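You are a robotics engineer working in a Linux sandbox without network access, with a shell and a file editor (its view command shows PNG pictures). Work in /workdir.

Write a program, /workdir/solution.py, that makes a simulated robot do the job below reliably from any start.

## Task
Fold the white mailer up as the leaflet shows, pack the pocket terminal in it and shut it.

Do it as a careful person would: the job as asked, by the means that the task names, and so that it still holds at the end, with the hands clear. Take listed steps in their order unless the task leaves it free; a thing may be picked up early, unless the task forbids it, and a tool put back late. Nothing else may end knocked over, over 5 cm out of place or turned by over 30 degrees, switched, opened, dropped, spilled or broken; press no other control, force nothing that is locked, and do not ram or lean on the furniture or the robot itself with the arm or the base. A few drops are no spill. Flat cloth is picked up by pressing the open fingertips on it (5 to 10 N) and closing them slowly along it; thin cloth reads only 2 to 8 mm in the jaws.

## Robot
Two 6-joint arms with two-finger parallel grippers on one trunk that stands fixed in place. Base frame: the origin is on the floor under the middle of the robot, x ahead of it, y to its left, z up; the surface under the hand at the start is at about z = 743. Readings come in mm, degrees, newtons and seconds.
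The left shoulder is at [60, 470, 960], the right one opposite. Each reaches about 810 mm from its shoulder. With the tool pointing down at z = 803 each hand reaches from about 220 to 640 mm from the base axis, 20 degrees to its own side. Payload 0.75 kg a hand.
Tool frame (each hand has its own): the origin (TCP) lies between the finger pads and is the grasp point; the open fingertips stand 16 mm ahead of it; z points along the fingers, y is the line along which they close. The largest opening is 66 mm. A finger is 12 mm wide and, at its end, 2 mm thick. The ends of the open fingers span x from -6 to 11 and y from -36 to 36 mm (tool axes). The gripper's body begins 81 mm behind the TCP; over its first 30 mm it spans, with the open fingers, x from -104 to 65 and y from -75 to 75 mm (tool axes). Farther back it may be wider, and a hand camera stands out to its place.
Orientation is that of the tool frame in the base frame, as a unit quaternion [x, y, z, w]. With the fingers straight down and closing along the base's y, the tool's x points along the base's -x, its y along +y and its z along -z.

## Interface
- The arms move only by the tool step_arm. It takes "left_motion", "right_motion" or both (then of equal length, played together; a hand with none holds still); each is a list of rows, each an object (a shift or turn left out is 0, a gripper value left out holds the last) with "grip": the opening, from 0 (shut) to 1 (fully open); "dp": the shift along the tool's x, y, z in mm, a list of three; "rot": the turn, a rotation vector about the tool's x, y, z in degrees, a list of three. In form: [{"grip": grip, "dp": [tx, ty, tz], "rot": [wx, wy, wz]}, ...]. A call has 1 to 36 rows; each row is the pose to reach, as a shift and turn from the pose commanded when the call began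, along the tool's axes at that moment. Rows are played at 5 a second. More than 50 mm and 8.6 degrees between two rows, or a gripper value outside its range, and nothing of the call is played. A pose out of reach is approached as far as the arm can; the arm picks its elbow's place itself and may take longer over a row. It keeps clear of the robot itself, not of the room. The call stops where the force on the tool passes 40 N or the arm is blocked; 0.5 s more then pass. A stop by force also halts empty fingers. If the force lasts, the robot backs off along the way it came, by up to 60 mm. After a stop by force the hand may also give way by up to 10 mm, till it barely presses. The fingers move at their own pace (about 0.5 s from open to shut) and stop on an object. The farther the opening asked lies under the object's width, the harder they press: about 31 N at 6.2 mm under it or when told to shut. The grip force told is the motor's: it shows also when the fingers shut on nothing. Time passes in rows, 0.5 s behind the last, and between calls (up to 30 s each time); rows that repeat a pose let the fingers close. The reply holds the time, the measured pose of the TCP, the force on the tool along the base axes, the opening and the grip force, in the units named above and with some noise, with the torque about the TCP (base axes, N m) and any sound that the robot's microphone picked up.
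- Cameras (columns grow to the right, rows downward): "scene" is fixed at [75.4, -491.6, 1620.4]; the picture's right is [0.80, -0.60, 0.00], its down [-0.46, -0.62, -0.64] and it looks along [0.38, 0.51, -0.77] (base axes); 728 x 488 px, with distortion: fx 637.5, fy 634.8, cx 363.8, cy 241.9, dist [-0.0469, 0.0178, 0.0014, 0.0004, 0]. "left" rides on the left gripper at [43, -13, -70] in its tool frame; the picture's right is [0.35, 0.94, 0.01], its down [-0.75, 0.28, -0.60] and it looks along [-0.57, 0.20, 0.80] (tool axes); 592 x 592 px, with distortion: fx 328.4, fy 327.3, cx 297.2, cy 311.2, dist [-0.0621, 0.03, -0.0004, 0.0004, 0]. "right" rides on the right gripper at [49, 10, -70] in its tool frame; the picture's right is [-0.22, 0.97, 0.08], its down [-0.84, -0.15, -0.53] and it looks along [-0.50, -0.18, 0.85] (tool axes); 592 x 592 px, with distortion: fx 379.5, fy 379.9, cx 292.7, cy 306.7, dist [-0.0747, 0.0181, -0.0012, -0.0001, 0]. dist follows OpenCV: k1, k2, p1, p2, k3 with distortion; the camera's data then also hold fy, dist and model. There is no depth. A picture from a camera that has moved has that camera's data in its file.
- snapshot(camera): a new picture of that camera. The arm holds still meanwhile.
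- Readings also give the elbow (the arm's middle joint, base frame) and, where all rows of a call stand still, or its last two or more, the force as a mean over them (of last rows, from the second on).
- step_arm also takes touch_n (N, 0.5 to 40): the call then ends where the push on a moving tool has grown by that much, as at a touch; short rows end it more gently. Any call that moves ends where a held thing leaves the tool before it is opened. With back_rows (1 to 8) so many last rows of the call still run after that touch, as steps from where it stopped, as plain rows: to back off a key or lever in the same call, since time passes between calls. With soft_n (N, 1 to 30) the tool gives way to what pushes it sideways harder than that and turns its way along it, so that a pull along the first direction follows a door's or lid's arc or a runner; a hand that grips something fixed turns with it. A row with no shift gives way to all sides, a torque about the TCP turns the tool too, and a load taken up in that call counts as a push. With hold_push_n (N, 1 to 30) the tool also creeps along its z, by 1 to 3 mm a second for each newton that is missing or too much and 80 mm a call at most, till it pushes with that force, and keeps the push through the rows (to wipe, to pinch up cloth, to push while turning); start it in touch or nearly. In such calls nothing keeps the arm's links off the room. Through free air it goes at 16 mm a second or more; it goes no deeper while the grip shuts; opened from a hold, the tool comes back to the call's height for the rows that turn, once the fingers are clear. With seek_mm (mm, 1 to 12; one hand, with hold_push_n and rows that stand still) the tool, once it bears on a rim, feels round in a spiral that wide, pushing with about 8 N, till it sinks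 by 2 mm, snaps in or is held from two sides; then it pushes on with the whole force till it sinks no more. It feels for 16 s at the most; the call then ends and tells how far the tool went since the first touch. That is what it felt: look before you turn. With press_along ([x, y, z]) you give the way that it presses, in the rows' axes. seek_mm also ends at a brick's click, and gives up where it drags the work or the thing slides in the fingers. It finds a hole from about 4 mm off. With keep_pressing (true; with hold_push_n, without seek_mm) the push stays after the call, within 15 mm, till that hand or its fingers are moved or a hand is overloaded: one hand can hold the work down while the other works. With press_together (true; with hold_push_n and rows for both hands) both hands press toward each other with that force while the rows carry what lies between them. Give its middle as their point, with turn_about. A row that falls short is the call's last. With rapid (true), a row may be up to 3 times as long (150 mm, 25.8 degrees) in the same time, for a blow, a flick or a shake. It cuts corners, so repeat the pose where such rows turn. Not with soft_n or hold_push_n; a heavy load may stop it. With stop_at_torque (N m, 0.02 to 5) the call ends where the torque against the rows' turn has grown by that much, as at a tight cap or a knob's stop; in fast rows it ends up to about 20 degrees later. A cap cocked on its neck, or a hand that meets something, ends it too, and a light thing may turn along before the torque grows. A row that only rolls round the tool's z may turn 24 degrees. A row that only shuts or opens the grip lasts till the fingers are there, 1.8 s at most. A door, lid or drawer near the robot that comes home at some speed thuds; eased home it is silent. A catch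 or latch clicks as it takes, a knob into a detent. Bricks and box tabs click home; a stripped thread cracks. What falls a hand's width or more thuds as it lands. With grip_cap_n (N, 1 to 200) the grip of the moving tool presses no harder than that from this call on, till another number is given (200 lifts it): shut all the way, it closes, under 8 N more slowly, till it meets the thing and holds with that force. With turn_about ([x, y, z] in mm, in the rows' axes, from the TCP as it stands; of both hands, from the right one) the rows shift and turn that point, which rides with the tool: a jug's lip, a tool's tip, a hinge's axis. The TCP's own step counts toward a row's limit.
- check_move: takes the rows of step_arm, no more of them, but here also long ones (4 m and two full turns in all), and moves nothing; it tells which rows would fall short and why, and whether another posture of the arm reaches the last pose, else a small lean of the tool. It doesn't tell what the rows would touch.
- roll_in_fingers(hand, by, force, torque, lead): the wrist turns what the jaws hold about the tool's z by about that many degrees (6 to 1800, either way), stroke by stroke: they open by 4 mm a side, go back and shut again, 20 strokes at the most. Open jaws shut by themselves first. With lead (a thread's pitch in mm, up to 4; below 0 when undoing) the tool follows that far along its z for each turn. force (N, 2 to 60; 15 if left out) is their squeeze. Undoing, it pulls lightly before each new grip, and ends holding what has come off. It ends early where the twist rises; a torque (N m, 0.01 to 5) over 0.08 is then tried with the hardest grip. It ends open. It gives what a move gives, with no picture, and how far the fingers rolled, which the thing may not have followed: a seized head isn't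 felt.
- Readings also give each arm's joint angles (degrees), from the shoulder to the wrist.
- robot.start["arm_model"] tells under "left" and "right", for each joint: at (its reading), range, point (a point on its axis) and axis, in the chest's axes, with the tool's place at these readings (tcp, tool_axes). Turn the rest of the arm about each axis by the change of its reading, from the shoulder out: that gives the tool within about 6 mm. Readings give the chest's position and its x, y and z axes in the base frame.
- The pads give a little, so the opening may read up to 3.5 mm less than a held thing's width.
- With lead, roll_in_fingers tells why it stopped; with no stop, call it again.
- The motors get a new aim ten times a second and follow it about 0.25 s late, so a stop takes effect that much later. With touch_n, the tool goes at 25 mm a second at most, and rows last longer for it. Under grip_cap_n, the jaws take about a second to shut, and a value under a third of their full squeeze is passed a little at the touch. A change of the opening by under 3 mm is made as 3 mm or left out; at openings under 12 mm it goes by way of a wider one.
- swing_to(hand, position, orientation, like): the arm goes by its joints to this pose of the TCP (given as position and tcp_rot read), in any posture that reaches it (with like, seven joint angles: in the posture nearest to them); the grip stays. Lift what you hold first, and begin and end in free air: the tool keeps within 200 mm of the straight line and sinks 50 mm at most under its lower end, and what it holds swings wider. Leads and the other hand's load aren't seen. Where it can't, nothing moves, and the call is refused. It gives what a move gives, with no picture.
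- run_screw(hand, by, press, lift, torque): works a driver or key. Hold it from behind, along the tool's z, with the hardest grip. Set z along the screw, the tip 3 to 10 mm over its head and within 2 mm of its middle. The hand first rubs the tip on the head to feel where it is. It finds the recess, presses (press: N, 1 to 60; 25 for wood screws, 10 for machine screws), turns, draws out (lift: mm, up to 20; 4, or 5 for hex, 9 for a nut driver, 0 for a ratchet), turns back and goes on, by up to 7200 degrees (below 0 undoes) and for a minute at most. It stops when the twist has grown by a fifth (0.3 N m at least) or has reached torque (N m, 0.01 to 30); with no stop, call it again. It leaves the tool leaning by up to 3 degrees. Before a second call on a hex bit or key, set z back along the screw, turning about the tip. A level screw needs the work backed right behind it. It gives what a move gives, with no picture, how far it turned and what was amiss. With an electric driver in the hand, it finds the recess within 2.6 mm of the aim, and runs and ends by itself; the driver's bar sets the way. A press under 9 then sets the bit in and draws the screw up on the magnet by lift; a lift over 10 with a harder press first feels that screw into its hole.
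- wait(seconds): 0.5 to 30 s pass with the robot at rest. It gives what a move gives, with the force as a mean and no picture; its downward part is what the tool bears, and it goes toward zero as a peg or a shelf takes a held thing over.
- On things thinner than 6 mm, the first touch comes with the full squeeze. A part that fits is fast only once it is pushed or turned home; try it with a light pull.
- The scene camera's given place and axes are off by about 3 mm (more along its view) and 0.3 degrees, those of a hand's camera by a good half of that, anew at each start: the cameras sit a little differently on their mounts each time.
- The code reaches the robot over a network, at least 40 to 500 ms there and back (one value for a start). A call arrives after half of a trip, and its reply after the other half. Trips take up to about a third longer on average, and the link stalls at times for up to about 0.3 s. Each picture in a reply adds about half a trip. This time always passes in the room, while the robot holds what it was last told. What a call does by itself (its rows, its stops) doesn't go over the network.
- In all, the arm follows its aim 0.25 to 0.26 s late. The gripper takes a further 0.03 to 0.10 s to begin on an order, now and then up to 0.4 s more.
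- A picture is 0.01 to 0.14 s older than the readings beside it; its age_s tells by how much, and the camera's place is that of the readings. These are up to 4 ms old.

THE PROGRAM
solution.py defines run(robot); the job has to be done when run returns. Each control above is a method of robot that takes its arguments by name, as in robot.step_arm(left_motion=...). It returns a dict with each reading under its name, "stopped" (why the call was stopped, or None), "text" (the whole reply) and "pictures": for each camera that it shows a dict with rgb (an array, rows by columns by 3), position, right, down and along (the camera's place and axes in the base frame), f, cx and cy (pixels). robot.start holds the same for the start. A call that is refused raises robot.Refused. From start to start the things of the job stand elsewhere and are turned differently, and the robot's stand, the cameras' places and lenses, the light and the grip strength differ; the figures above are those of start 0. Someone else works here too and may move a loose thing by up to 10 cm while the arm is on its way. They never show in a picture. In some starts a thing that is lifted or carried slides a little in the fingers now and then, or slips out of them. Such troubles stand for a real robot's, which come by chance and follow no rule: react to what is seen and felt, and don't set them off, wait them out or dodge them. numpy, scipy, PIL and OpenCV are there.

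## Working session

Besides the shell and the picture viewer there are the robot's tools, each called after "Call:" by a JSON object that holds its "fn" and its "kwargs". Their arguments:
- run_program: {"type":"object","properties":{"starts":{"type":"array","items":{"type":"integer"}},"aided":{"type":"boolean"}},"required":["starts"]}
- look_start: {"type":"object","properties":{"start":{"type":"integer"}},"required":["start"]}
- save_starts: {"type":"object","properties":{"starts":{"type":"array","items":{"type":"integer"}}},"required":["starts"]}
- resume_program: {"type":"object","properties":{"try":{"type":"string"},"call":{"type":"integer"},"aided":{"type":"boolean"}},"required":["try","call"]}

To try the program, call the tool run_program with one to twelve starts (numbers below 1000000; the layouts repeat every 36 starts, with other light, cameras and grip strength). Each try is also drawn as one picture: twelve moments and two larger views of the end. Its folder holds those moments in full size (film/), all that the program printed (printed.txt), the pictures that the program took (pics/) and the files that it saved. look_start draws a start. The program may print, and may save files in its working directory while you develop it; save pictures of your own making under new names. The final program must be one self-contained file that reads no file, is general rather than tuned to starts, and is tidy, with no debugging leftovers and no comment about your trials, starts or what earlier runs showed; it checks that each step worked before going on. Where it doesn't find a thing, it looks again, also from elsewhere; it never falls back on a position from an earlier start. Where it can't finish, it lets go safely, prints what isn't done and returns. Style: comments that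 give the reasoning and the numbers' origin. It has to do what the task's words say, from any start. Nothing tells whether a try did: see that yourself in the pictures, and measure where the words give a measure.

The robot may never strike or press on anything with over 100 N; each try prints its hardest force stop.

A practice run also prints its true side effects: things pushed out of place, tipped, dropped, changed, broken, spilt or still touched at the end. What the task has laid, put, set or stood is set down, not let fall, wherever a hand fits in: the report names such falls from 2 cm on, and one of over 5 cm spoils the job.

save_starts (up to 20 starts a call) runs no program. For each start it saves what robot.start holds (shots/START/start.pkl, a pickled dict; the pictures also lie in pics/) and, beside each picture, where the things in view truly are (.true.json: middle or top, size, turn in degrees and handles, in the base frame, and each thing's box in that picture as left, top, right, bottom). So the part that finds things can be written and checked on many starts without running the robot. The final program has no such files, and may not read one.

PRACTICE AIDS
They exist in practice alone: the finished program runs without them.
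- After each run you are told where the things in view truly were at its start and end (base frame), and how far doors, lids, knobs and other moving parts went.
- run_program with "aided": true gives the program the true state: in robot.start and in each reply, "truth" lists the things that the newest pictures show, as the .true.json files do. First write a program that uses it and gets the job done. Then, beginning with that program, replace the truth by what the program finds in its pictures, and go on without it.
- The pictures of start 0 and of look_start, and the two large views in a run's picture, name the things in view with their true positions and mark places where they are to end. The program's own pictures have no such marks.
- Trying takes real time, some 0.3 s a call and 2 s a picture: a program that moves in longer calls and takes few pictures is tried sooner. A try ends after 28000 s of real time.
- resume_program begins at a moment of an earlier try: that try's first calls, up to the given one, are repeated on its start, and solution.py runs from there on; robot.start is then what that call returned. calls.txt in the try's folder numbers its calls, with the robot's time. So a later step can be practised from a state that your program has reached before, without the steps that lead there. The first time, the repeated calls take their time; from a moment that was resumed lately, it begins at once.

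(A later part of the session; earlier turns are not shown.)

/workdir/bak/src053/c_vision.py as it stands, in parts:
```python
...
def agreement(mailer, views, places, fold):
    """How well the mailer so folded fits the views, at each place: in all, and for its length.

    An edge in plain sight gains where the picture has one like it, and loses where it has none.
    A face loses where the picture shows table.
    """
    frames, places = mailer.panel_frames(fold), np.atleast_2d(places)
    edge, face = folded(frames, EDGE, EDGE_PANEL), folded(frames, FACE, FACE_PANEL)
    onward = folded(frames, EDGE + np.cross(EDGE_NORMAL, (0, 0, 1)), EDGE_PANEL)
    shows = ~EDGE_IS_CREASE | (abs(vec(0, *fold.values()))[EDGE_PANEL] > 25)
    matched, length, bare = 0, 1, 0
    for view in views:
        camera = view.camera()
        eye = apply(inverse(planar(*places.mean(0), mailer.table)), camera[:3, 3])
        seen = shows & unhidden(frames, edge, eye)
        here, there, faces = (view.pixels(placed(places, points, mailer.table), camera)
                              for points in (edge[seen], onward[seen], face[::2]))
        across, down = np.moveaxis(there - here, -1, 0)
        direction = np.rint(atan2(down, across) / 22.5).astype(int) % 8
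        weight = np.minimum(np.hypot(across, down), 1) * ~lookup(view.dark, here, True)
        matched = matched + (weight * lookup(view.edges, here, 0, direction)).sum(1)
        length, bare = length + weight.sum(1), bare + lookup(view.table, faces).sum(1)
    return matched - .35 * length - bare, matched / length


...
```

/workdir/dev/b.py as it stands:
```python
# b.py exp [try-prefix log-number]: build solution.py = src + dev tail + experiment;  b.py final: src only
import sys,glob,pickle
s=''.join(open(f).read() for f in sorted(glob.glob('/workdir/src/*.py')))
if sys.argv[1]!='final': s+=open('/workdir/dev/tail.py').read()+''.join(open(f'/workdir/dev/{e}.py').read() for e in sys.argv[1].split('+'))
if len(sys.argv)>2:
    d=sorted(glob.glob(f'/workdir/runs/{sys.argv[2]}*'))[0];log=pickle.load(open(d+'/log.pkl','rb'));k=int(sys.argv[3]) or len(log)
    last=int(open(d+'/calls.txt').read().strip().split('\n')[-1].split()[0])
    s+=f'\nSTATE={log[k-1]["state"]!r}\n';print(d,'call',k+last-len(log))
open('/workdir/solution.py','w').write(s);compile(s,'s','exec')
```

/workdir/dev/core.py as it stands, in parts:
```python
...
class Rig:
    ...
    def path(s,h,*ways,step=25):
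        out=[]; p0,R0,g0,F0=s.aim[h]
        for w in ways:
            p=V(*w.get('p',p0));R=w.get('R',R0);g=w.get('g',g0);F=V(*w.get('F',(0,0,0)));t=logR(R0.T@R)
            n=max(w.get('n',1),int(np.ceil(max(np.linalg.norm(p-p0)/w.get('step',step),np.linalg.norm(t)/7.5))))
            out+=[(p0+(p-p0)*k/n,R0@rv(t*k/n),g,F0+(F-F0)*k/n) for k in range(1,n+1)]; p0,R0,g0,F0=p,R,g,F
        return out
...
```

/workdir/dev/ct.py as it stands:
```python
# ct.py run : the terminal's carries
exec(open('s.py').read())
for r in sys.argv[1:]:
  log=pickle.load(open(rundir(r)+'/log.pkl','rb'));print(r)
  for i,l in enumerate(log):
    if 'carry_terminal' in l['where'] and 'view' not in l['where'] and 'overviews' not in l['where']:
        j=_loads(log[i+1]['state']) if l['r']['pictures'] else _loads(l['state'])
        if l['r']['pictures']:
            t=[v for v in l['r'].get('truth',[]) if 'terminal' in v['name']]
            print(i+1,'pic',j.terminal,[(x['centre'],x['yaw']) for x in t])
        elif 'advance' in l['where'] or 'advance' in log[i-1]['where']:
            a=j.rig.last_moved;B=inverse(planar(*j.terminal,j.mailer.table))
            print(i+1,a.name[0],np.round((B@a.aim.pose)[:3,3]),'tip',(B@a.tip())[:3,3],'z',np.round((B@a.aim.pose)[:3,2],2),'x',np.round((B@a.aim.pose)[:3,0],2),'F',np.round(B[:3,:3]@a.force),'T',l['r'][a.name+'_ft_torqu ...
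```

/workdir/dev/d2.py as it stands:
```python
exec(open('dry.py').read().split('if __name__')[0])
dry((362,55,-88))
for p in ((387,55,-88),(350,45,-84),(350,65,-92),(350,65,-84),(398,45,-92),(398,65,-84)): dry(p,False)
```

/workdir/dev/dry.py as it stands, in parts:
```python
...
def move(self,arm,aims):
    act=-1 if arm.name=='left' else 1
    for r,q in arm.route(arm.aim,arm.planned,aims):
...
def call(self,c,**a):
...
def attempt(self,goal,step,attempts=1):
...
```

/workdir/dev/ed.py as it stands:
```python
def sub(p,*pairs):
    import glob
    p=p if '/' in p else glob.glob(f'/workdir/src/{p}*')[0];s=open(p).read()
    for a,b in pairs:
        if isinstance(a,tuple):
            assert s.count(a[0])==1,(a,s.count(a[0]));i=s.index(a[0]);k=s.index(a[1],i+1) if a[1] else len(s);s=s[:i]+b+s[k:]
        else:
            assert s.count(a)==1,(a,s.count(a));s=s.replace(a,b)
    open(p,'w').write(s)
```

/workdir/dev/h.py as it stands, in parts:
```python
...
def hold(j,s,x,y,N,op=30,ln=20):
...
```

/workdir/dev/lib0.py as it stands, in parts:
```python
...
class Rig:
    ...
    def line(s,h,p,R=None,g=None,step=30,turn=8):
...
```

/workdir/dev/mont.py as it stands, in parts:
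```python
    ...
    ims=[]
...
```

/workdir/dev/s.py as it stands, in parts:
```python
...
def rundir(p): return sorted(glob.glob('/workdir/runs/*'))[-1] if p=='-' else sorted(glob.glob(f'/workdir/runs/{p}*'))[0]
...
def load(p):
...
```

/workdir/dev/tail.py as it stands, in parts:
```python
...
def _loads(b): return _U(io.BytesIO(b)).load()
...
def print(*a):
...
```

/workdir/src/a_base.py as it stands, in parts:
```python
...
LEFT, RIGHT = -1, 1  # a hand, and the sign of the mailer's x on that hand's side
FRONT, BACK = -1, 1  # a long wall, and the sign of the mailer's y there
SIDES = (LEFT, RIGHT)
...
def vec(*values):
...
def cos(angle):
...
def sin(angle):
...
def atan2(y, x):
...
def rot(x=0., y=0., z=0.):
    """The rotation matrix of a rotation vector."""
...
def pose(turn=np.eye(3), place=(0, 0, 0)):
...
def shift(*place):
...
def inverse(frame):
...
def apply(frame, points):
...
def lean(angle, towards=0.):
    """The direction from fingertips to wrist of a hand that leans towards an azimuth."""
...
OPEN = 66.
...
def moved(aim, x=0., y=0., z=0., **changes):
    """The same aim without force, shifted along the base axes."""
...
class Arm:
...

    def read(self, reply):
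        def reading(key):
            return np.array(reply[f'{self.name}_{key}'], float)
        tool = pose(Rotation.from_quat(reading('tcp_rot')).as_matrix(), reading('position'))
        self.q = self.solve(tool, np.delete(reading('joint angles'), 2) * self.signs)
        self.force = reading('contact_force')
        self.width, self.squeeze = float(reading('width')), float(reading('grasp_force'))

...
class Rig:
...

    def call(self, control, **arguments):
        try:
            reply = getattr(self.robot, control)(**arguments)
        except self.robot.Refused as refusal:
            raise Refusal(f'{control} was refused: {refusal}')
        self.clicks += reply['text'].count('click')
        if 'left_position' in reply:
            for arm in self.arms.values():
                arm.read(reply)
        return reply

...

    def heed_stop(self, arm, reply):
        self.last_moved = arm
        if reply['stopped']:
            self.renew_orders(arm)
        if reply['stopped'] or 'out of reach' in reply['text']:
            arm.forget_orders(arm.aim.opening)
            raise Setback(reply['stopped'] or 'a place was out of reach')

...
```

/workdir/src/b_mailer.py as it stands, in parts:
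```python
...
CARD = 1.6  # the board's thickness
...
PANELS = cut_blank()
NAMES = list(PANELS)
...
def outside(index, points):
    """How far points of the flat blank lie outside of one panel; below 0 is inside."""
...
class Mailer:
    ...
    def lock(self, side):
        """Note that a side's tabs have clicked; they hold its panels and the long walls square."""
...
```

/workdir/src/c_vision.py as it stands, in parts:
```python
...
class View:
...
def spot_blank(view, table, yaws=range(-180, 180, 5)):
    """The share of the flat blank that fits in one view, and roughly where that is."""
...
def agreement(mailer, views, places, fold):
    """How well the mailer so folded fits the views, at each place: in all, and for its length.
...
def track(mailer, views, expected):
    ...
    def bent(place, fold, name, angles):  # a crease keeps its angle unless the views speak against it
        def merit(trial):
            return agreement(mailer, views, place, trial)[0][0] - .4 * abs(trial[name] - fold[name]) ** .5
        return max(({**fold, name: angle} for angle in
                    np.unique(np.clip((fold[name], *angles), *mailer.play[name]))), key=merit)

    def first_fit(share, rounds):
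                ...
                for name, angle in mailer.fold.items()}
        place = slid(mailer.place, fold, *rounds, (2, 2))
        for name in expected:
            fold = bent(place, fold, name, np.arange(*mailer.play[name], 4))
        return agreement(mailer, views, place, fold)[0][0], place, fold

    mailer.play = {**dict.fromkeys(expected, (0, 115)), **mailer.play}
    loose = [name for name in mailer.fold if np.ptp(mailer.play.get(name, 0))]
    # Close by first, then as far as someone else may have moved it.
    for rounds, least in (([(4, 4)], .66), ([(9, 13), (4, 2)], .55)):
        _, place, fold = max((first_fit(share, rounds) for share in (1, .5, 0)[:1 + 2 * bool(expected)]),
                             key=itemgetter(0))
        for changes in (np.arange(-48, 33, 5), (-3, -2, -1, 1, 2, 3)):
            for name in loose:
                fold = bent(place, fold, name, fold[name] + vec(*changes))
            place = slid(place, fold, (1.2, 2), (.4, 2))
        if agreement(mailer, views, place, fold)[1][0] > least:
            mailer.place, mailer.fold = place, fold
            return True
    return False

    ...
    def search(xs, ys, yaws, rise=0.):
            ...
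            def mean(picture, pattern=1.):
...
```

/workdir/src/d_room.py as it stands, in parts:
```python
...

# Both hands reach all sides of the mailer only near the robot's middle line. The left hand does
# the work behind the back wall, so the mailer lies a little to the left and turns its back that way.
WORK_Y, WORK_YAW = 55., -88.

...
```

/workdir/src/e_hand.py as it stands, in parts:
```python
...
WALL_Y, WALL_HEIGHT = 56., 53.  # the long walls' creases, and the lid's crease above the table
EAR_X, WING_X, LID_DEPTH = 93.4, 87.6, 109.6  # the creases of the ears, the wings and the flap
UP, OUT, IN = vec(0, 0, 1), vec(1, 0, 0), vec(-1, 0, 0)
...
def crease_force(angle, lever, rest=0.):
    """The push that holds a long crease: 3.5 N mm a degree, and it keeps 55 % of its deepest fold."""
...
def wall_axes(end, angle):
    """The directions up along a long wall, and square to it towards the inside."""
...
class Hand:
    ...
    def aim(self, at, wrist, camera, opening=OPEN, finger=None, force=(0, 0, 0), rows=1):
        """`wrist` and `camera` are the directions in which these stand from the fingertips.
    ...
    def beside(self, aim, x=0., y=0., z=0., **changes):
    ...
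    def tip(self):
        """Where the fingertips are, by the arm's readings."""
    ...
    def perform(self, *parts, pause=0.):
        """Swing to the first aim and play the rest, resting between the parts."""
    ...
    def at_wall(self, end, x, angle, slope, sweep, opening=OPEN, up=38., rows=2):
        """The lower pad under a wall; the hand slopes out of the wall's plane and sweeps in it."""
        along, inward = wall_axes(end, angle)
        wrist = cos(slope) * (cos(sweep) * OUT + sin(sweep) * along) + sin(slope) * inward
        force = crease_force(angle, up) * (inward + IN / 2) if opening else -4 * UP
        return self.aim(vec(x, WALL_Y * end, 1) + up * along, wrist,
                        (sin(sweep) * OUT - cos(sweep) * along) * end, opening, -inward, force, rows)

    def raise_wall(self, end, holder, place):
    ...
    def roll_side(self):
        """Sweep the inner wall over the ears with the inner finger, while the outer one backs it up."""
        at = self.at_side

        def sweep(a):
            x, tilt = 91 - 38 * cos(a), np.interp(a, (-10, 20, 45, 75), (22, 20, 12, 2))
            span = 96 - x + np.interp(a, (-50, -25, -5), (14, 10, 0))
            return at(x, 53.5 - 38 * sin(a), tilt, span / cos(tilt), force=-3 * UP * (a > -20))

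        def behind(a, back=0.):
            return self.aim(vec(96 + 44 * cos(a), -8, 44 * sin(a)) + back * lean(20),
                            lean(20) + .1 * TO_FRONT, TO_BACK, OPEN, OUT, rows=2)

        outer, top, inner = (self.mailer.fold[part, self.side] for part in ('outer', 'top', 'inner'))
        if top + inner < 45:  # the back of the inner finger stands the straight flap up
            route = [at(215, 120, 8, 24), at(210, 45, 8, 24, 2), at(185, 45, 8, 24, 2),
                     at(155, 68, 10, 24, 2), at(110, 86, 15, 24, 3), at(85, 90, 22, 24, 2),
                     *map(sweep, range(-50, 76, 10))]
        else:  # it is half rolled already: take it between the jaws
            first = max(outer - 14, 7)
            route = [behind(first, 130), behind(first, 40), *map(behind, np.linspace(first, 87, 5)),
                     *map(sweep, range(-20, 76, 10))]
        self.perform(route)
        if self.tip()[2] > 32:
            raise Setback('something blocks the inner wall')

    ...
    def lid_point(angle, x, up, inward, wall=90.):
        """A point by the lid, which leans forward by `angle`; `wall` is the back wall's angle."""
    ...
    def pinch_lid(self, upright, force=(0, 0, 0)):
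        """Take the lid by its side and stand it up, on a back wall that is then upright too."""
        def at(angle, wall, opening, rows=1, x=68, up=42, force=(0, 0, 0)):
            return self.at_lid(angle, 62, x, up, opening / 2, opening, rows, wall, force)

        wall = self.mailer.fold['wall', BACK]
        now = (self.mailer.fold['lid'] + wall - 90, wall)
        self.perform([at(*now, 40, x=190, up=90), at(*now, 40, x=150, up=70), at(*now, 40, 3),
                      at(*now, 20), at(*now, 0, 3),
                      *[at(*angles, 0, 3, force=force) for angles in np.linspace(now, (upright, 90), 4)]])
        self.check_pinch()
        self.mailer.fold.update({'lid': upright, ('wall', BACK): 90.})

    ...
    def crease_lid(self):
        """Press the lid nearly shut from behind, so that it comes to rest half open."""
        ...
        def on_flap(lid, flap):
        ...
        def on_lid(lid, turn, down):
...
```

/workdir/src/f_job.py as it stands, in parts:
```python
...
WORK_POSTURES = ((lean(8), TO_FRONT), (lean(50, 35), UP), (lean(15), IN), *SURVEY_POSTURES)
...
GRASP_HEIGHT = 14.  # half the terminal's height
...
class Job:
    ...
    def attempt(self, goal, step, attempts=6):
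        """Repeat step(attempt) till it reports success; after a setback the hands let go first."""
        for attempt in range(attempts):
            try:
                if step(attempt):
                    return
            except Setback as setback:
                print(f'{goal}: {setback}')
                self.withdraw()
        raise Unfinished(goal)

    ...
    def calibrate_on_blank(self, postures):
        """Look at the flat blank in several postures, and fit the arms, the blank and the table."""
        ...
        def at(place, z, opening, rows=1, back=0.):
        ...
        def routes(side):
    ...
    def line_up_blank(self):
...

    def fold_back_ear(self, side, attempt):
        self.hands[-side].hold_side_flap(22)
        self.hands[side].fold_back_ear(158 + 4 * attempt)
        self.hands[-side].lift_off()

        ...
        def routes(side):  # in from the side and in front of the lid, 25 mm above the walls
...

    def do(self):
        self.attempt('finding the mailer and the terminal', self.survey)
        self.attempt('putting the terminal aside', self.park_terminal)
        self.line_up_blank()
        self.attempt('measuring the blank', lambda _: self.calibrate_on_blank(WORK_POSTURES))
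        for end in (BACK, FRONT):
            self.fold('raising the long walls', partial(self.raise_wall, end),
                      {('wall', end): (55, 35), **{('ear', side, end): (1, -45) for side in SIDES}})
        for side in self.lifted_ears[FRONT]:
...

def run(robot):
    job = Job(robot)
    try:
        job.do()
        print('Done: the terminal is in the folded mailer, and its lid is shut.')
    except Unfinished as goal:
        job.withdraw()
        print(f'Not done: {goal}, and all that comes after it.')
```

Call:
{"fn": "resume_program", "kwargs": {"try": "085_start106", "call": 310, "aided": true}}

```text
start 106: the program ran to its end; ended at 818 s after 56 calls; force stops 0; side effects: none; picture: runs/086_start106/film.png
truly, at the start (base frame, mm): white mailer middle [315.0, 120.0, 744.0], turned -64.0 degrees; pocket terminal middle [423.0, -258.0, 757.0], turned -134.0 degrees; white mailer inside top [318.0, 122.0, 745.0], turned -64.0 degrees; white mailer right inner wall middle [394.0, -39.0, 744.0], turned to 0.0 degrees (shut 90.0, open 0.0); white mailer right wall top middle [382.0, -14.0, 744.0], turned to 0.0 degrees (shut 90.0, open 0.0); white mailer left back ear middle [334.0, 261.0, 744.0], turned to 0.0 degrees (shut 90.0, open 0.0); white mailer back wall middle [388.0, 157.0, 744.0], turned to -0.0 degrees (shut 90.0, open 0.0); white mailer right outer wall middle [369.0, 11.0, 744.0], turned to 0.0 degrees (shut 90.0, open 0.0); white mailer right front ear middle [295.0, -21.0, 744.0], turned to -0.0 degrees (shut 90.0, open 0.0); white mailer left lid wing middle [415.0, 289.0, 744.0], turned to 0.0 degrees (shut 90.0, open 0.0); white mailer lid middle [461.0, 193.0, 744.0], turned to -0.0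 degrees (shut 90.0, open 0.0); white mailer left outer wall middle [260.0, 229.0, 744.0], turned to 0.0 degrees (shut 90.0, open 0.0); white mailer left wall top middle [248.0, 255.0, 744.0], turned to 0.0 degrees (shut 90.0, open 0.0); white mailer right back ear middle [439.0, 50.0, 744.0], turned to 0.0 degrees (shut 90.0, open 0.0); white mailer left inner wall middle [235.0, 280.0, 744.0], turned to 0.0 degrees (shut 90.0, open 0.0); white mailer tuck flap middle [530.0, 227.0, 744.0], turned to -0.0 degrees (shut 90.0, open 0.0)
truly, at the end (base frame, mm): white mailer middle [366.0, 50.0, 744.0], turned -90.0 degrees; pocket terminal middle [367.0, 49.0, 758.0], turned 179.0 degrees; white mailer inside top [370.0, 50.0, 745.0], turned -90.0 degrees; white mailer right lid wing middle [450.0, -57.0, 846.0], turned to -1.0 degrees (shut 90.0, open 0.0); white mailer left lid wing middle [450.0, 157.0, 846.0], turned to -1.3 degrees (shut 90.0, open 0.0); white mailer left wall top middle [366.0, 144.0, 796.0], turned to 89.5 degrees (shut 90.0, open 0.0); white mailer right wall top middle [366.0, -44.0, 796.0], turned to 90.0 degrees (shut 90.0, open 0.0); white mailer left outer wall middle [366.0, 146.0, 770.0], turned to 89.5 degrees (shut 90.0, open 0.0); white mailer left inner wall middle [366.0, 142.0, 771.0], turned to 90.9 degrees (shut 90.0, open 0.0); white mailer right outer wall middle [366.0, -46.0, 770.0], turned to 89.5 degrees (shut 90.0, open 0.0); white mailer right back ear middle [398.0, -43.0, 769.0], turned to 89.5 degrees (shut 90.0, open 0.0); white mailer right inner wall middle [366.0, -41.0, 771.0], turned to 90.5 degrees (shut 90.0, open 0.0); white mailer left back ear middle [398.0, 144.0, 769.0], turned to 89.5 degrees (shut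 90.0, open 0.0); white mailer left front ear middle [334.0, 144.0, 769.0], turned to 89.5 degrees (shut 90.0, open 0.0); white mailer right front ear middle [334.0, -43.0, 769.0], turned to 89.5 degrees (shut 90.0, open 0.0); white mailer tuck flap middle [485.0, 50.0, 913.0], turned to 0.0 degrees (shut 90.0, open 0.0)
truly, parts that move: white mailer right inner wall turns from 90 (shut) to 0 (open) degrees: 0 at the start, 0 to 111.7 on the way, 90.5 at the end; white mailer right wall top turns from 90 (shut) to 0 (open) degrees: 0 at the start, -0.4 to 101.8 on the way, 90 at the end; white mailer left back ear turns from 90 (shut) to 0 (open) degrees: 0 at the start, -12.4 to 161.1 on the way, 89.5 at the end; white mailer back wall turns from 90 (shut) to 0 (open) degrees: -0 at the start, -0 to 145.5 on the way, 88.9 at the end; white mailer right outer wall turns from 90 (shut) to 0 (open) degrees: 0 at the start, 0 to 90.5 on the way, 89.5 at the end; white mailer right front ear turns from 90 (shut) to 0 (open) degrees: -0 at the start, -40.1 to 171.8 on the way, 89.5 at the end; white mailer left lid wing turns from 90 (shut) to 0 (open) degrees: 0 at the start, -1.4 to 0 on the way, -1.3 at the end; white mailer lid turns from 90 (shut) to 0 (open) degrees: -0 at the start, -26.9 to 3.9 on the way, -26.9 at the end
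6 0.59 [ 426. -354.    0.] [429.0, -350.0] -89.0
8 0.37 [449.  49. -94.] [429.0, -350.0] -89.0
10 0.86 [ 425. -351.    0.] [429.0, -350.0] -89.0
13 0.85 [ 422. -349.    0.] [429.0, -350.0] -89.0
15 0.79 [ 422. -349.    0.] [429.0, -350.0] -89.0
17 0.70 [ 474. -339.    0.] [480.0, -341.0] -91.0
packing the terminal: the terminal is not where it was
while the right hand withdrew, a place is out of the right arm's reach
25 0.48 [ 476. -346.   -1.] [480.0, -341.0] -91.0
25 0.41 [221. 437.  88.] [480.0, -341.0] -91.0
28 0.57 [ 477. -345.    0.] [480.0, -341.0] -91.0
30 0.41 [540.  94. -66.] [480.0, -341.0] -91.0
32 0.86 [ 479. -343.    0.] [480.0, -341.0] -91.0
34 0.57 [ 477. -345.    0.] [480.0, -341.0] -91.0
36 0.42 [531.  87. -66.] [480.0, -341.0] -91.0
38 0.87 [ 477. -342.    0.] [480.0, -341.0] -91.0
41 0.81 [ 474. -340.   -1.] [480.0, -341.0] -91.0
43 0.81 [ 475. -340.    0.] [480.0, -341.0] -91.0
45 0.81 [ 475. -340.    0.] [480.0, -341.0] -91.0
56 0.83 [362.  46. -91.] [367.0, 49.0] 179.0
END
cpu 19
```

```bash
cd /workdir/dev; cat > sc.py <<'E'
# sc.py glob : surprises of the mailer's place at looks
exec(open('s.py').read())
for d in sorted(glob.glob('/workdir/runs/'+sys.argv[1])):
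    if not os.path.exists(d+'/log.pkl'): continue
    log=pickle.load(open(d+'/log.pkl','rb'));o=[]
    for i,l in enumerate(log[:-1]):
        if 'scene' in l['r']['pictures'] and 'look' in l['where'] and 'overviews' not in l['where']:
            try: a,b=_loads(l['state']),_loads(log[i+1]['state'])
            except Exception: continue
            e=b.mailer.place-a.mailer.place
            if abs(e[:2]).max()>18 or abs(e[2])>8: o.append(f"{i+1}:s{getattr(a,'stage',-1)}{np.round(e).astype(int)}")
    if o: print(d[14:],*o)
E
python sc.py '0[78]*'
```

```text
076_start24 54:s2[ 6 24 -1]
081_start30 77:s2[-9 41  9]
083_start15 72:s2[  4 -49   9]
083_start16 67:s2[20 -5  9]
084_start23 60:s2[19  4  2]
084_start34 62:s2[-21   9   5]
085_start181 71:s2[-7 56  7]
085_start23 64:s2[21  4  3]
```

```bash
cd /workdir/dev; python b.py final; cd ..; awk 'length>100{print FILENAME": "FNR": "length}' src/*.py | wc -l; awk 'length>100{print FILENAME":"FNR": "$0}' src/*.py; python - <<'E'
import ast,re,collections
s=open('/workdir/solution.py').read();t=ast.parse(s)
words=collections.Counter(re.findall(r'\w+',s))
for n in ast.walk(t):
    if isinstance(n,(ast.FunctionDef,ast.ClassDef)) and words[n.name]<2: print('unused',n.name)
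    if isinstance(n,ast.Name) and isinstance(n.ctx,ast.Store) and words[n.id]<2: print('unused var',n.id)
    if isinstance(n,ast.alias) and words[n.asname or n.name]<2: print('imp',n.name)
print([n.name for n in ast.walk(t) if isinstance(n,(ast.FunctionDef,ast.ClassDef)) and not ast.get_docstring(n) and n.end_lineno-n.lineno>5])
E
```

```text
47
src/a_base.py:254:         """The ratio of down to sideways force if stuck fingertips are pushed this way on the table."""
src/a_base.py:290:         """Whether the aims are well in reach, with the wrist so far bent; a straight one may spin."""
src/a_base.py:354:             # Card that springs off a pad of open jaws is reported as lost; that is no reason to stop.
src/a_base.py:384:         """A stop makes both arms' measured poses the ordered ones; the other has to keep its hold."""
src/b_mailer.py:120:             turn, pivot = rot(-b * fold[name], a * fold[name]), vec(*PANELS[name].outline[0], CARD / 2)
src/c_vision.py:178:     return np.maximum((lengths + np.bincount(this, overlap * lengths[other], len(pixels))) / reach, 1)
src/c_vision.py:199:         direction, piece = np.rint(atan2(down, across) / 22.5).astype(int) % 8, np.hypot(across, down)
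src/c_vision.py:222:     def bent(place, fold, name, angles):  # a crease keeps its angle unless the views speak against it
src/c_vision.py:224:             return agreement(mailer, views, place, trial)[0][0] - .4 * abs(trial[name] - fold[name]) ** .5
src/c_vision.py:240:         _, place, fold = max((first_fit(share, rounds) for share in (1, .5, 0)[:1 + 2 * bool(expected)]),
src/c_vision.py:281:             weights = inside - .8 * (abs(local - (27, 0, 0)) < (25, 21, 1)).all(-1)  # the screen glares
src/c_vision.py:289:             spread = (mean(image ** 2) - seen ** 2 + .08 ** 2) * (mean(shown, face ** 2) - drawn ** 2)
src/c_vision.py:295:     return max((search(x + span, y + span, yaw + np.arange(-4, 5), rise) for rise in range(-9, 10, 3)),
src/d_room.py:6: # the work behind the back wall, so the mailer lies a little to the left and turns its back that way.
src/d_room.py:90:         motion = shift(*middle + force * scale) @ pose(rot(*np.degrees(spin * scale))) @ shift(*-middle)
src/e_hand.py:12:     """The push that holds a long crease: 3.5 N mm a degree, and it keeps 55 % of its deepest fold."""
src/e_hand.py:51:         return self.aim(at, wrist, rot(*wrist * roll) @ lean(tilt + 90, towards), 0, None, force, rows)
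src/e_hand.py:152:                                 cos(tilt) * UP + sin(tilt) * inward, camera, 0, None, -force * UP, rows)
src/e_hand.py:172:         """Press lightly first, then add what the reading lacks: the joints' friction adds up to 8 N."""
src/e_hand.py:183:         """Press nearly in line with the push on the front wall, so that it can't turn the mailer."""
src/e_hand.py:196:         return self.aim(vec(42, -WALL_Y, 1) + up * wall_axes(FRONT, angle)[0], lean(35), IN, opening,
src/e_hand.py:246:                         (sin(sweep) * OUT - cos(sweep) * along) * end, opening, -inward, force, rows)
src/e_hand.py:326:         along, inward = vec(cos(angle), -end * sin(angle), 0), vec(-sin(angle), -end * cos(angle), 0)
src/e_hand.py:328:                 crease_force(angle, radius) / 2 * inward)  # its crease is half as stiff as a long one
src/e_hand.py:331:         """Sweep the ear round its crease; the last push is low, so that it doesn't unfold the wall."""
src/e_hand.py:338:         self.perform([self.beside(at(0, 42), 100, 0, 80), self.beside(at(0, 42), 40, 0, 5), at(0, 42),
src/e_hand.py:384:         """Sweep the inner wall over the ears with the inner finger, while the outer one backs it up."""
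src/e_hand.py:396:         outer, top, inner = (self.mailer.fold[part, self.side] for part in ('outer', 'top', 'inner'))
src/e_hand.py:431:         return vec(x, WALL_Y, 0) + WALL_HEIGHT * wall_axes(BACK, wall)[0] + up * along + inward * normal
src/e_hand.py:436:         return self.aim(self.lid_point(angle, x, up, inward, wall), cos(tilt) * along + sin(tilt) * OUT,
src/e_hand.py:457:                       *[at(*angles, 0, 3, force=force) for angles in np.linspace(now, (upright, 90), 4)]])
src/e_hand.py:526:         self.perform([self.beside(behind, 160, 0, 60), behind, *[at(a, 1.3) for a in range(-5, 86, 10)],
src/e_hand.py:562:         path = ((56, 65), (58, 85), (58, 100), (58, 110), (58, 115), (63, 115), (69, 115), (75, 112))
src/e_hand.py:574:         """The jaws across the terminal's width; a style is which way round, its pitch and its roll."""
src/f_job.py:53:         for hand in sorted(self.hands.values(), key=lambda hand: hand.arm is not self.rig.last_moved):
src/f_job.py:92:         score, mailer.place = max((spot_blank(view, mailer.table) for view in views), key=itemgetter(0))
src/f_job.py:114:         """Measure the mailer's place and folds; `expected` names the folds that may have changed."""
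src/f_job.py:129:         """The hand and the most upright grasp that can carry the terminal along one of the routes."""
src/f_job.py:189:         hand.move(*[at(stop, max(z, 95), OPEN) for stop, z in way[:1:-1]], moved(at(*way[1], OPEN), z=100))
src/f_job.py:230:         """Make moves(attempt) till a look shows them done; `angles` maps panels to (usual, least)."""
src/f_job.py:350:             stops = (first, (200 * side, -30, 90), (0, -15, 90), (0, 0, 85), (0, 0, GRASP_HEIGHT + CARD))
src/f_job.py:357:             return outside(NAMES.index('floor'), apply(inverse(self.mailer.frame), corners)).max() < 3
src/f_job.py:392:                   {('wall', FRONT): (87, 83), **{('ear', side, FRONT): (-22, 45) for side in SIDES}})
src/f_job.py:393:         self.fold('standing the back wall upright', self.crease_back_wall, {('wall', BACK): (81, 75)})
src/f_job.py:394:         for (end, fold_ear), side in product(((BACK, self.fold_back_ear), (FRONT, self.fold_front_ear)),
src/f_job.py:396:             self.fold('folding the ears in', partial(fold_ear, side), {('ear', side, end): (88, 80)})
src/f_job.py:409:             self.fold('folding the wings in', partial(self.fold_wing, side), {('wing', side): (90, 83)})
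['Job', 'run', '__init__', 'read', 'call', 'turn_joints', 'play', 'heed_stop', '__init__', 'slid', 'first_fit', 'search', '__init__', 'bend_lid_back', '__init__', 'find_terminal', 'park_terminal', 'raise_wall', 'pack', 'do', 'scores', 'route', 'step']
```

```bash
cd /workdir; grep -h -o -E "^[a-z ]+: .*" runs/0[678]*/printed.txt | sed -E 's/[0-9]+/N/g' | cut -c1-130 | sort | uniq -c | sort -rn | head -30; grep -l -E "terminal.*(left the tool|not in the jaws)" runs/0[5678]*/printed.txt; ls -d runs/0[678]* | wc -l
```

```text
     19 bringing the blank between the hands: the left arm has no posture for the push
     11 raising the long walls: the left hand has missed the card
      9 raising the long walls: the mailer does not show clearly
      8 packing the terminal: the terminal is not in sight
      6 raising the long walls: the right hand has missed the card
      6 raising the long walls: row N NN
      5 putting the terminal aside: the terminal is not in sight
      5 packing the terminal: a place is out of the right arm's reach
      4 packing the terminal: row N NN
      3 raising the long walls: a place is out of the right arm's reach
      3 locking the side walls: the mailer does not show clearly
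      3 folding the wings in: a place is out of the left arm's reach
      3 bringing the blank between the hands: row N NN
      2 shutting the lid: a place is out of the right arm's reach
      2 raising the long walls: a place is out of the left arm's reach
      2 putting the terminal aside: stopped in row N (right hand): the held thing left the tool; the commanded pose is now the measured on
      2 packing the terminal: the terminal is not in the jaws
      2 lowering the lid: a place is out of the left arm's reach
      2 locking the side walls: a place is out of the left arm's reach
      1 standing the front wall upright: the left arm was stopped: row N NN
      1 standing the front wall upright: row N NN
      1 raising the long walls: the right arm was stopped: row N NN
      1 putting the terminal aside: something is in the way of the right hand
      1 packing the terminal: the terminal is not where it was
      1 packing the terminal: stopped in row N (right hand): the held thing left the tool; the commanded pose is now the measured one
      1 packing the terminal: something is in the way of the right hand
      1 locking the side walls: stopped in row N (right hand): the held thing left the tool; the commanded pose is now the measured one
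      1 folding the wings in: swing_to was refused: it found no way there; nothing moved
      1 bringing the blank between the hands: the right arm has no posture for the push
      1     try: main(j)
runs/066_start2/printed.txt
runs/066_start4/printed.txt
runs/071_start8/printed.txt
runs/082_start35/printed.txt
runs/083_start16/printed.txt
66
```

```bash
cd /workdir/dev; cat > sl.py <<'E'
exec(open('s.py').read())
for r in sys.argv[1:]:
  log=pickle.load(open(rundir(r)+'/log.pkl','rb'));print(r)
  for i,l in enumerate(log):
    if 'carry_terminal' in l['where'] and l['control']=='step_arm' and 'view' not in l['where']:
        j=_loads(l['state']);a=j.rig.arms[1]
        if a.aim.opening==0 and (a.width<50 or l['r']['stopped']):
            B=inverse(j.mailer.frame)
            nxt=next((t for m in log[i:] if m['r']['pictures'] for t in m['r'].get('truth',[]) if 'terminal' in t['name']),{})
            print(i+1,'from',j.terminal,'tip',a.tip()[:3,3]-(0,0,j.mailer.table),'w',a.width,(l['r']['stopped'] or '')[:18],'-> ',nxt.get('centre'),nxt.get('yaw'),nxt.get('tilt'))
E
python sl.py 066_start2 066_start4 071_start8 082_start35 083_start16
```

```text
066_start2
35 from [ 385. -128.   60.] tip [ 511.3 -230.1   45. ] w 0.0 stopped in row 8 ( ->  [419.0, -151.0, 753.0] -21.0 0
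066_start4
338 from [ 577. -198.    1.] tip [ 578.3 -196.1   15.3] w 0.0  ->  [547.0, -248.0, 748.0] -88.0 0
071_start8
300 from [ 577. -199.   -1.] tip [ 452.1 -187.9   43.4] w 0.0 stopped in row 9 ( ->  [515.0, -195.0, 744.0] -108.0 0
082_start35
317 from [ 529. -302.   90.] tip [ 540.8 -304.3   26.5] w 0.0  ->  [567.0, -233.0, 745.0] -3.0 0
083_start16
35 from [ 448. -171.   43.] tip [ 531.  -301.4   44.1] w 0.0 stopped in row 7 ( ->  [495.0, -250.0, 755.0] -36.0 0
36 from [ 448. -171.   43.] tip [ 530.6 -301.9   44.1] w 0.0  ->  [495.0, -250.0, 755.0] -36.0 0
```

```bash
cd /workdir/dev; python - <<'E'
from ed import sub
sub('a',
('"""The ratio of down to sideways force if stuck fingertips are pushed this way on the table."""','"""The ratio of down to sideways force of fingertips that stick when pushed this way."""'),
('"""Whether the aims are well in reach, with the wrist so far bent; a straight one may spin."""','"""Whether the aims are well in reach with the wrist so bent; a straight one may spin."""'),
('# Card that springs off a pad of open jaws is reported as lost; that is no reason to stop.','# Card that springs off a pad of open jaws is reported as lost, which does no harm.'),
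('"""A stop makes both arms\' measured poses the ordered ones; the other has to keep its hold."""','"""A stop resets the orders of both arms, but the other one has to keep its hold."""'),
("""    def read(self, reply):
        def reading""",'''    def read(self, reply):
        """The joint angles are taken from the tool's pose, which is read more finely."""
        def reading'''),
("""    def call(self, control, **arguments):
""",'''    def call(self, control, **arguments):
        """Call a control, and take its readings and the clicks that the microphone has heard."""
'''),
("""    def heed_stop(self, arm, reply):
""",'''    def heed_stop(self, arm, reply):
        """A move that was stopped or fell short is a setback."""
'''))
sub('b',
("""            turn, pivot = rot(-b * fold[name], a * fold[name]), vec(*PANELS[name].outline[0], CARD / 2)
""","""            turn = rot(-b * fold[name], a * fold[name])
            pivot = vec(*PANELS[name].outline[0], CARD / 2)
"""))
sub('c',
("""    return np.maximum((lengths + np.bincount(this, overlap * lengths[other], len(pixels))) / reach, 1)
""","""    nearby = lengths + np.bincount(this, overlap * lengths[other], len(pixels))
    return np.maximum(nearby / reach, 1)
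"""),
("""        direction, piece = np.rint(atan2(down, across) / 22.5).astype(int) % 8, np.hypot(across, down)
""","""        direction = np.rint(atan2(down, across) / 22.5).astype(int) % 8
        piece = np.hypot(across, down)
"""),
(("    def bent(place, fold, name, angles):","        return max(({**fold"),
'''    def bent(place, fold, name, angles):
        def merit(trial):  # a crease keeps its angle unless the views speak against it
            change = abs(trial[name] - fold[name])
            return agreement(mailer, views, place, trial)[0][0] - .4 * change ** .5
'''),
(("    # Close by first, then","        for changes in"),
'''    shares = (1, .5, 0) if expected else (1,)  # the moves may have worked fully, half or not at all
    # Close by first, then as far as someone else may have moved it. A true fit matches 0.7 to 0.9
    # of its edges' length, a false one about half.
    for rounds, least in (([(4, 4)], .66), ([(9, 13), (4, 2)], .55)):
        _, place, fold = max((first_fit(share, rounds) for share in shares), key=itemgetter(0))
'''),
("""            weights = inside - .8 * (abs(local - (27, 0, 0)) < (25, 21, 1)).all(-1)  # the screen glares
""","""            glaring_screen = (abs(local - (27, 0, 0)) < (25, 21, 1)).all(-1)
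            weights = inside - .8 * glaring_screen
"""),
("""            spread = (mean(image ** 2) - seen ** 2 + .08 ** 2) * (mean(shown, face ** 2) - drawn ** 2)
""","""            spread = ((mean(image ** 2) - seen ** 2 + .08 ** 2)
                      * (mean(shown, face ** 2) - drawn ** 2))
"""),
("""    return max((search(x + span, y + span, yaw + np.arange(-4, 5), rise) for rise in range(-9, 10, 3)),
               key=itemgetter(0))""","""    return max((search(x + span, y + span, yaw + np.arange(-4, 5), rise)
                for rise in range(-9, 10, 3)), key=itemgetter(0))"""))
sub('d',
("""# Both hands reach all sides of the mailer only near the robot's middle line. The left hand does
# the work behind the back wall, so the mailer lies a little to the left and turns its back that way.
""","""# Both hands reach all sides of the mailer only near the robot's middle line. The left hand does
# the work behind the back wall, so the mailer lies a little to the left, with its back turned so.
"""),
("""        motion = shift(*middle + force * scale) @ pose(rot(*np.degrees(spin * scale))) @ shift(*-middle)
""","""        motion = pose(rot(*np.degrees(spin * scale)), middle + force * scale) @ shift(*-middle)
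"""))
sub('e',
('"""The push that holds a long crease: 3.5 N mm a degree, and it keeps 55 % of its deepest fold."""','"""The push to hold a long crease: 3.5 N mm a degree; it keeps 55 % of its deepest fold."""'),
("""        return self.aim(at, wrist, rot(*wrist * roll) @ lean(tilt + 90, towards), 0, None, force, rows)
""","""        camera = rot(*wrist * roll) @ lean(tilt + 90, towards)
        return self.aim(at, wrist, camera, 0, None, force, rows)
"""),
("""                                cos(tilt) * UP + sin(tilt) * inward, camera, 0, None, -force * UP, rows)
""","""                                cos(tilt) * UP + sin(tilt) * inward, camera, 0,
                                force=-force * UP, rows=rows)
"""),
('"""Press lightly first, then add what the reading lacks: the joints\' friction adds up to 8 N."""','"""Press lightly, then add what the reading lacks: the joints\' friction adds up to 8 N."""'),
('"""Press nearly in line with the push on the front wall, so that it can\'t turn the mailer."""','"""Press nearly in line with the push on the front wall, which then can\'t turn it all."""'),
("""        return self.aim(vec(42, -WALL_Y, 1) + up * wall_axes(FRONT, angle)[0], lean(35), IN, opening,
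                        rows=rows)
""","""        point = vec(42, -WALL_Y, 1) + up * wall_axes(FRONT, angle)[0]
        return self.aim(point, lean(35), IN, opening, rows=rows)
"""),
("""        return self.aim(vec(x, WALL_Y * end, 1) + up * along, wrist,
                        (sin(sweep) * OUT - cos(sweep) * along) * end, opening, -inward, force, rows)
""","""        camera = (sin(sweep) * OUT - cos(sweep) * along) * end
        return self.aim(vec(x, WALL_Y * end, 1) + up * along, wrist, camera, opening, -inward,
                        force, rows)
"""),
(("        along, inward = vec(cos(angle), -end","    def fold_back_ear"),
'''        along = vec(cos(angle), -end * sin(angle), 0)
        inward = vec(-sin(angle), -end * cos(angle), 0)
        force = crease_force(angle, radius) / 2  # its crease is half as stiff as a long one
        return vec(EAR_X, WALL_Y * end, z) + radius * along - gap * inward, force * inward

'''),
('"""Sweep the ear round its crease; the last push is low, so that it doesn\'t unfold the wall."""','"""Sweep the ear round its crease; the last push is low, so as not to unfold the wall."""'),
("""        self.perform([self.beside(at(0, 42), 100, 0, 80), self.beside(at(0, 42), 40, 0, 5), at(0, 42),
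                      *map(at, np.linspace(0, deepest, 9))],
                     [at(125), at(100), at(80), at(70, 10), self.beside(at(70, 10), 50, 0, 20),
                      self.beside(at(70, 10), 110, 0, 90)], pause=3)
""","""        before, after = at(0, 42), at(70, 10)
        self.perform([self.beside(before, 100, 0, 80), self.beside(before, 40, 0, 5), before,
                      *map(at, np.linspace(0, deepest, 9))],
                     [at(125), at(100), at(80), after, self.beside(after, 50, 0, 20),
                      self.beside(after, 110, 0, 90)], pause=3)
"""),
('"""Sweep the inner wall over the ears with the inner finger, while the outer one backs it up."""','"""Sweep the inner wall over the ears with the inner finger; the outer one backs it up."""'),
("""        outer, top, inner = (self.mailer.fold[part, self.side] for part in ('outer', 'top', 'inner'))
        if top + inner < 45:  # the back of the inner finger stands the straight flap up
""","""        fold = self.mailer.fold
        if fold['top', self.side] + fold['inner', self.side] < 45:
            # The back of the inner finger stands the straight flap up.
"""),
("first = max(outer - 14, 7)","first = max(fold['outer', self.side] - 14, 7)"),
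("""        return vec(x, WALL_Y, 0) + WALL_HEIGHT * wall_axes(BACK, wall)[0] + up * along + inward * normal
""","""        crease = vec(x, WALL_Y, 0) + WALL_HEIGHT * wall_axes(BACK, wall)[0]
        return crease + up * along + inward * normal
"""),
("""        return self.aim(self.lid_point(angle, x, up, inward, wall), cos(tilt) * along + sin(tilt) * OUT,
                        IN, opening, normal, force, rows)
""","""        return self.aim(self.lid_point(angle, x, up, inward, wall),
                        cos(tilt) * along + sin(tilt) * OUT, IN, opening, normal, force, rows)
"""),
("""                      at(*now, 20), at(*now, 0, 3),
                      *[at(*angles, 0, 3, force=force) for angles in np.linspace(now, (upright, 90), 4)]])
""","""                      at(*now, 20), at(*now, 0, 3), *standing])
"""),
("""        now = (self.mailer.fold['lid'] + wall - 90, wall)
""","""        now = (self.mailer.fold['lid'] + wall - 90, wall)
        standing = [at(*angles, 0, 3, force=force) for angles in np.linspace(now, (upright, 90), 4)]
"""),
("""        self.perform([self.beside(behind, 160, 0, 60), behind, *[at(a, 1.3) for a in range(-5, 86, 10)],
                      *map(at, range(75, 20, -10)), self.beside(at(25), 160, 0, 60)])
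""","""        self.perform([self.beside(behind, 160, 0, 60), behind,
                      *[at(angle, 1.3) for angle in range(-5, 86, 10)],
                      *map(at, range(75, 20, -10)), self.beside(at(25), 160, 0, 60)])
"""),
("""        path = ((56, 65), (58, 85), (58, 100), (58, 110), (58, 115), (63, 115), (69, 115), (75, 112))
        tucking = [*[on_flap(*angles) for angles in path], on_lid(77, 72, 3), on_lid(84, 64, 5),
""","""        lids, flaps = (56, 58, 58, 58, 58, 63, 69, 75), (65, 85, 100, 110, 115, 115, 115, 112)
        tucking = [*map(on_flap, lids, flaps), on_lid(77, 72, 3), on_lid(84, 64, 5),
"""),
('"""The jaws across the terminal\'s width; a style is which way round, its pitch and its roll."""','"""The jaws across the terminal\'s width; a style is the way round, a pitch and a roll."""'))
sub('f',
("""        for hand in sorted(self.hands.values(), key=lambda hand: hand.arm is not self.rig.last_moved):
""","""        at_work = self.rig.last_moved
        for hand in sorted(self.hands.values(), key=lambda hand: hand.arm is not at_work):
"""),
("""        score, mailer.place = max((spot_blank(view, mailer.table) for view in views), key=itemgetter(0))
""","""        score, mailer.place = max((spot_blank(view, mailer.table) for view in views),
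                                  key=itemgetter(0))
"""),
('"""Measure the mailer\'s place and folds; `expected` names the folds that may have changed."""','"""Measure the mailer\'s place and folds; `expected` names those that may have changed."""'),
('"""The hand and the most upright grasp that can carry the terminal along one of the routes."""','"""The hand and the most upright grasp for one of the routes, clear of tall things."""'),
("""        hand.move(*[at(stop, max(z, 95), OPEN) for stop, z in way[:1:-1]], moved(at(*way[1], OPEN), z=100))
""","""        hand.move(*[at(stop, max(z, 95), OPEN) for stop, z in way[:1:-1]],
                  moved(at(*way[1], OPEN), z=100))
"""),
('''"""Make moves(attempt) till a look shows them done; `angles` maps panels to (usual, least)."""''',
'''"""Make moves(attempt) till a look shows them done, and so many tabs have clicked.

        `angles` gives two for each panel: where its crease comes to rest after these moves, and
        the least that the next steps need. Later attempts fold a little deeper.
        """'''),
("""            stops = (first, (200 * side, -30, 90), (0, -15, 90), (0, 0, 85), (0, 0, GRASP_HEIGHT + CARD))
""","""            stops = (first, (200 * side, -30, 90), (0, -15, 90), (0, 0, 85),
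                     (0, 0, GRASP_HEIGHT + CARD))
"""),
("""            return outside(NAMES.index('floor'), apply(inverse(self.mailer.frame), corners)).max() < 3
""","""            corners = apply(inverse(self.mailer.frame), corners)
            return outside(NAMES.index('floor'), corners).max() < 3
"""),
("""            except Setback as setback:
                print(f'{goal}: {setback}')""","""            except (Setback, np.linalg.LinAlgError) as setback:
                print(f'{goal}: {setback}')"""),
(("    def do(self):","def run(robot):"),
'''    # ---- the steps, in the leaflet's order

    def prepare(self):
        self.attempt('finding the mailer and the terminal', self.survey)
        self.attempt('putting the terminal aside', self.park_terminal)
        self.line_up_blank()
        self.attempt('measuring the blank', lambda _: self.calibrate_on_blank(WORK_POSTURES))

    def erect_long_walls(self):
        """A wall springs back by nearly half, so it stands only after a fold of some 150 degrees."""
        def ears(end, usual, least):  # they bend on the way, so the look has to allow for that
            return {('ear', side, end): (usual, least) for side in SIDES}

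        for end in (BACK, FRONT):
            self.fold('raising the long walls', partial(self.raise_wall, end),
                      {('wall', end): (55, 35), **ears(end, 1, -45)})
        for side in self.lifted_ears[FRONT]:
            self.fold('straightening the lifted ear', partial(self.straighten_front_ear, side),
                      {('ear', side, FRONT): (-6, 4), ('wall', FRONT): (60, 35)})
        self.fold('standing the front wall upright', self.crease_front_wall,
                  {('wall', FRONT): (87, 83), **ears(FRONT, -22, 45)})
        self.fold('standing the back wall upright', self.crease_back_wall,
                  {('wall', BACK): (81, 75)})

    def erect_sides(self):
        for end, fold_ear in ((BACK, self.fold_back_ear), (FRONT, self.fold_front_ear)):
            for side in SIDES:
                self.fold('folding the ears in', partial(fold_ear, side),
                          {('ear', side, end): (88, 80)})
        for side in SIDES:
            self.fold('raising the side walls', partial(self.raise_side, side),
                      {('outer', side): (44, 33)})
        for side, lock_side in ((RIGHT, self.lock_first_side), (LEFT, self.lock_second_side)):
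            self.fold('locking the side walls', lock_side,
                      {('outer', side): (90, 83), ('top', side): (90, 0), ('inner', side): (90, 0)},
                      clicks=2)
            self.mailer.lock(side)

    def close(self):
        self.fold('folding the tuck flap', self.fold_flap, {'flap': (58, 42)})
        for side in SIDES:
            self.fold('folding the wings in', partial(self.fold_wing, side),
                      {('wing', side): (90, 83)})
        self.fold('lowering the lid', lambda _: self.hands[LEFT].crease_lid(), {'lid': (40, 28)})
        self.fold('shutting the lid', self.shut, {'lid': (90, 85), 'flap': (90, 70)})

    def do(self):
        self.prepare()
        self.erect_long_walls()
        self.erect_sides()
        self.fold('making way for the terminal', self.open_lid, {'lid': (-28, -21)})
        self.attempt('packing the terminal', self.pack)
        self.close()


'''))
E
cd ..; awk 'length>100{print FILENAME":"FNR": "$0}' src/*.py; cd dev; python b.py x; python d2.py 2>&1 | tail -8 | cut -c1-700
```

```text
src/f_job.py:398:         """A wall springs back by nearly half, so it stands only after a fold of some 150 degrees."""
(362, 55, -88) {'swing_to': 87, 'step_arm': 163, 'wait': 6} where/-1/cam/table=9 where/cam/d405=19 where/-1/rail/plat=13 FAIL/check_grip/L=i
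(387, 55, -88)  FAIL/check_grip/L=i
(350, 45, -84)  FAIL/fold_front_ear/LFE=l FAIL/check_grip/L=i
(350, 65, -92)  FAIL/check_grip/L=i
(350, 65, -84)  FAIL/fold_front_ear/LFE=l FAIL/check_grip/L=i
(398, 45, -92)  FAIL/crease_back_wall/BW=l FAIL/check_grip/L=i FAIL/back_up/L=l
(398, 65, -84)  FAIL/check_grip/L=i
```

```bash
cd /workdir/dev; python - <<'E'
from ed import sub
sub('f',('"""A wall springs back by nearly half, so it stands only after a fold of some 150 degrees."""','"""A wall springs back by nearly half, so it stands only after a fold of 150 degrees."""'))
E
python b.py x; cp -r ../src ../bak/src087
```

```text
(no output)
```

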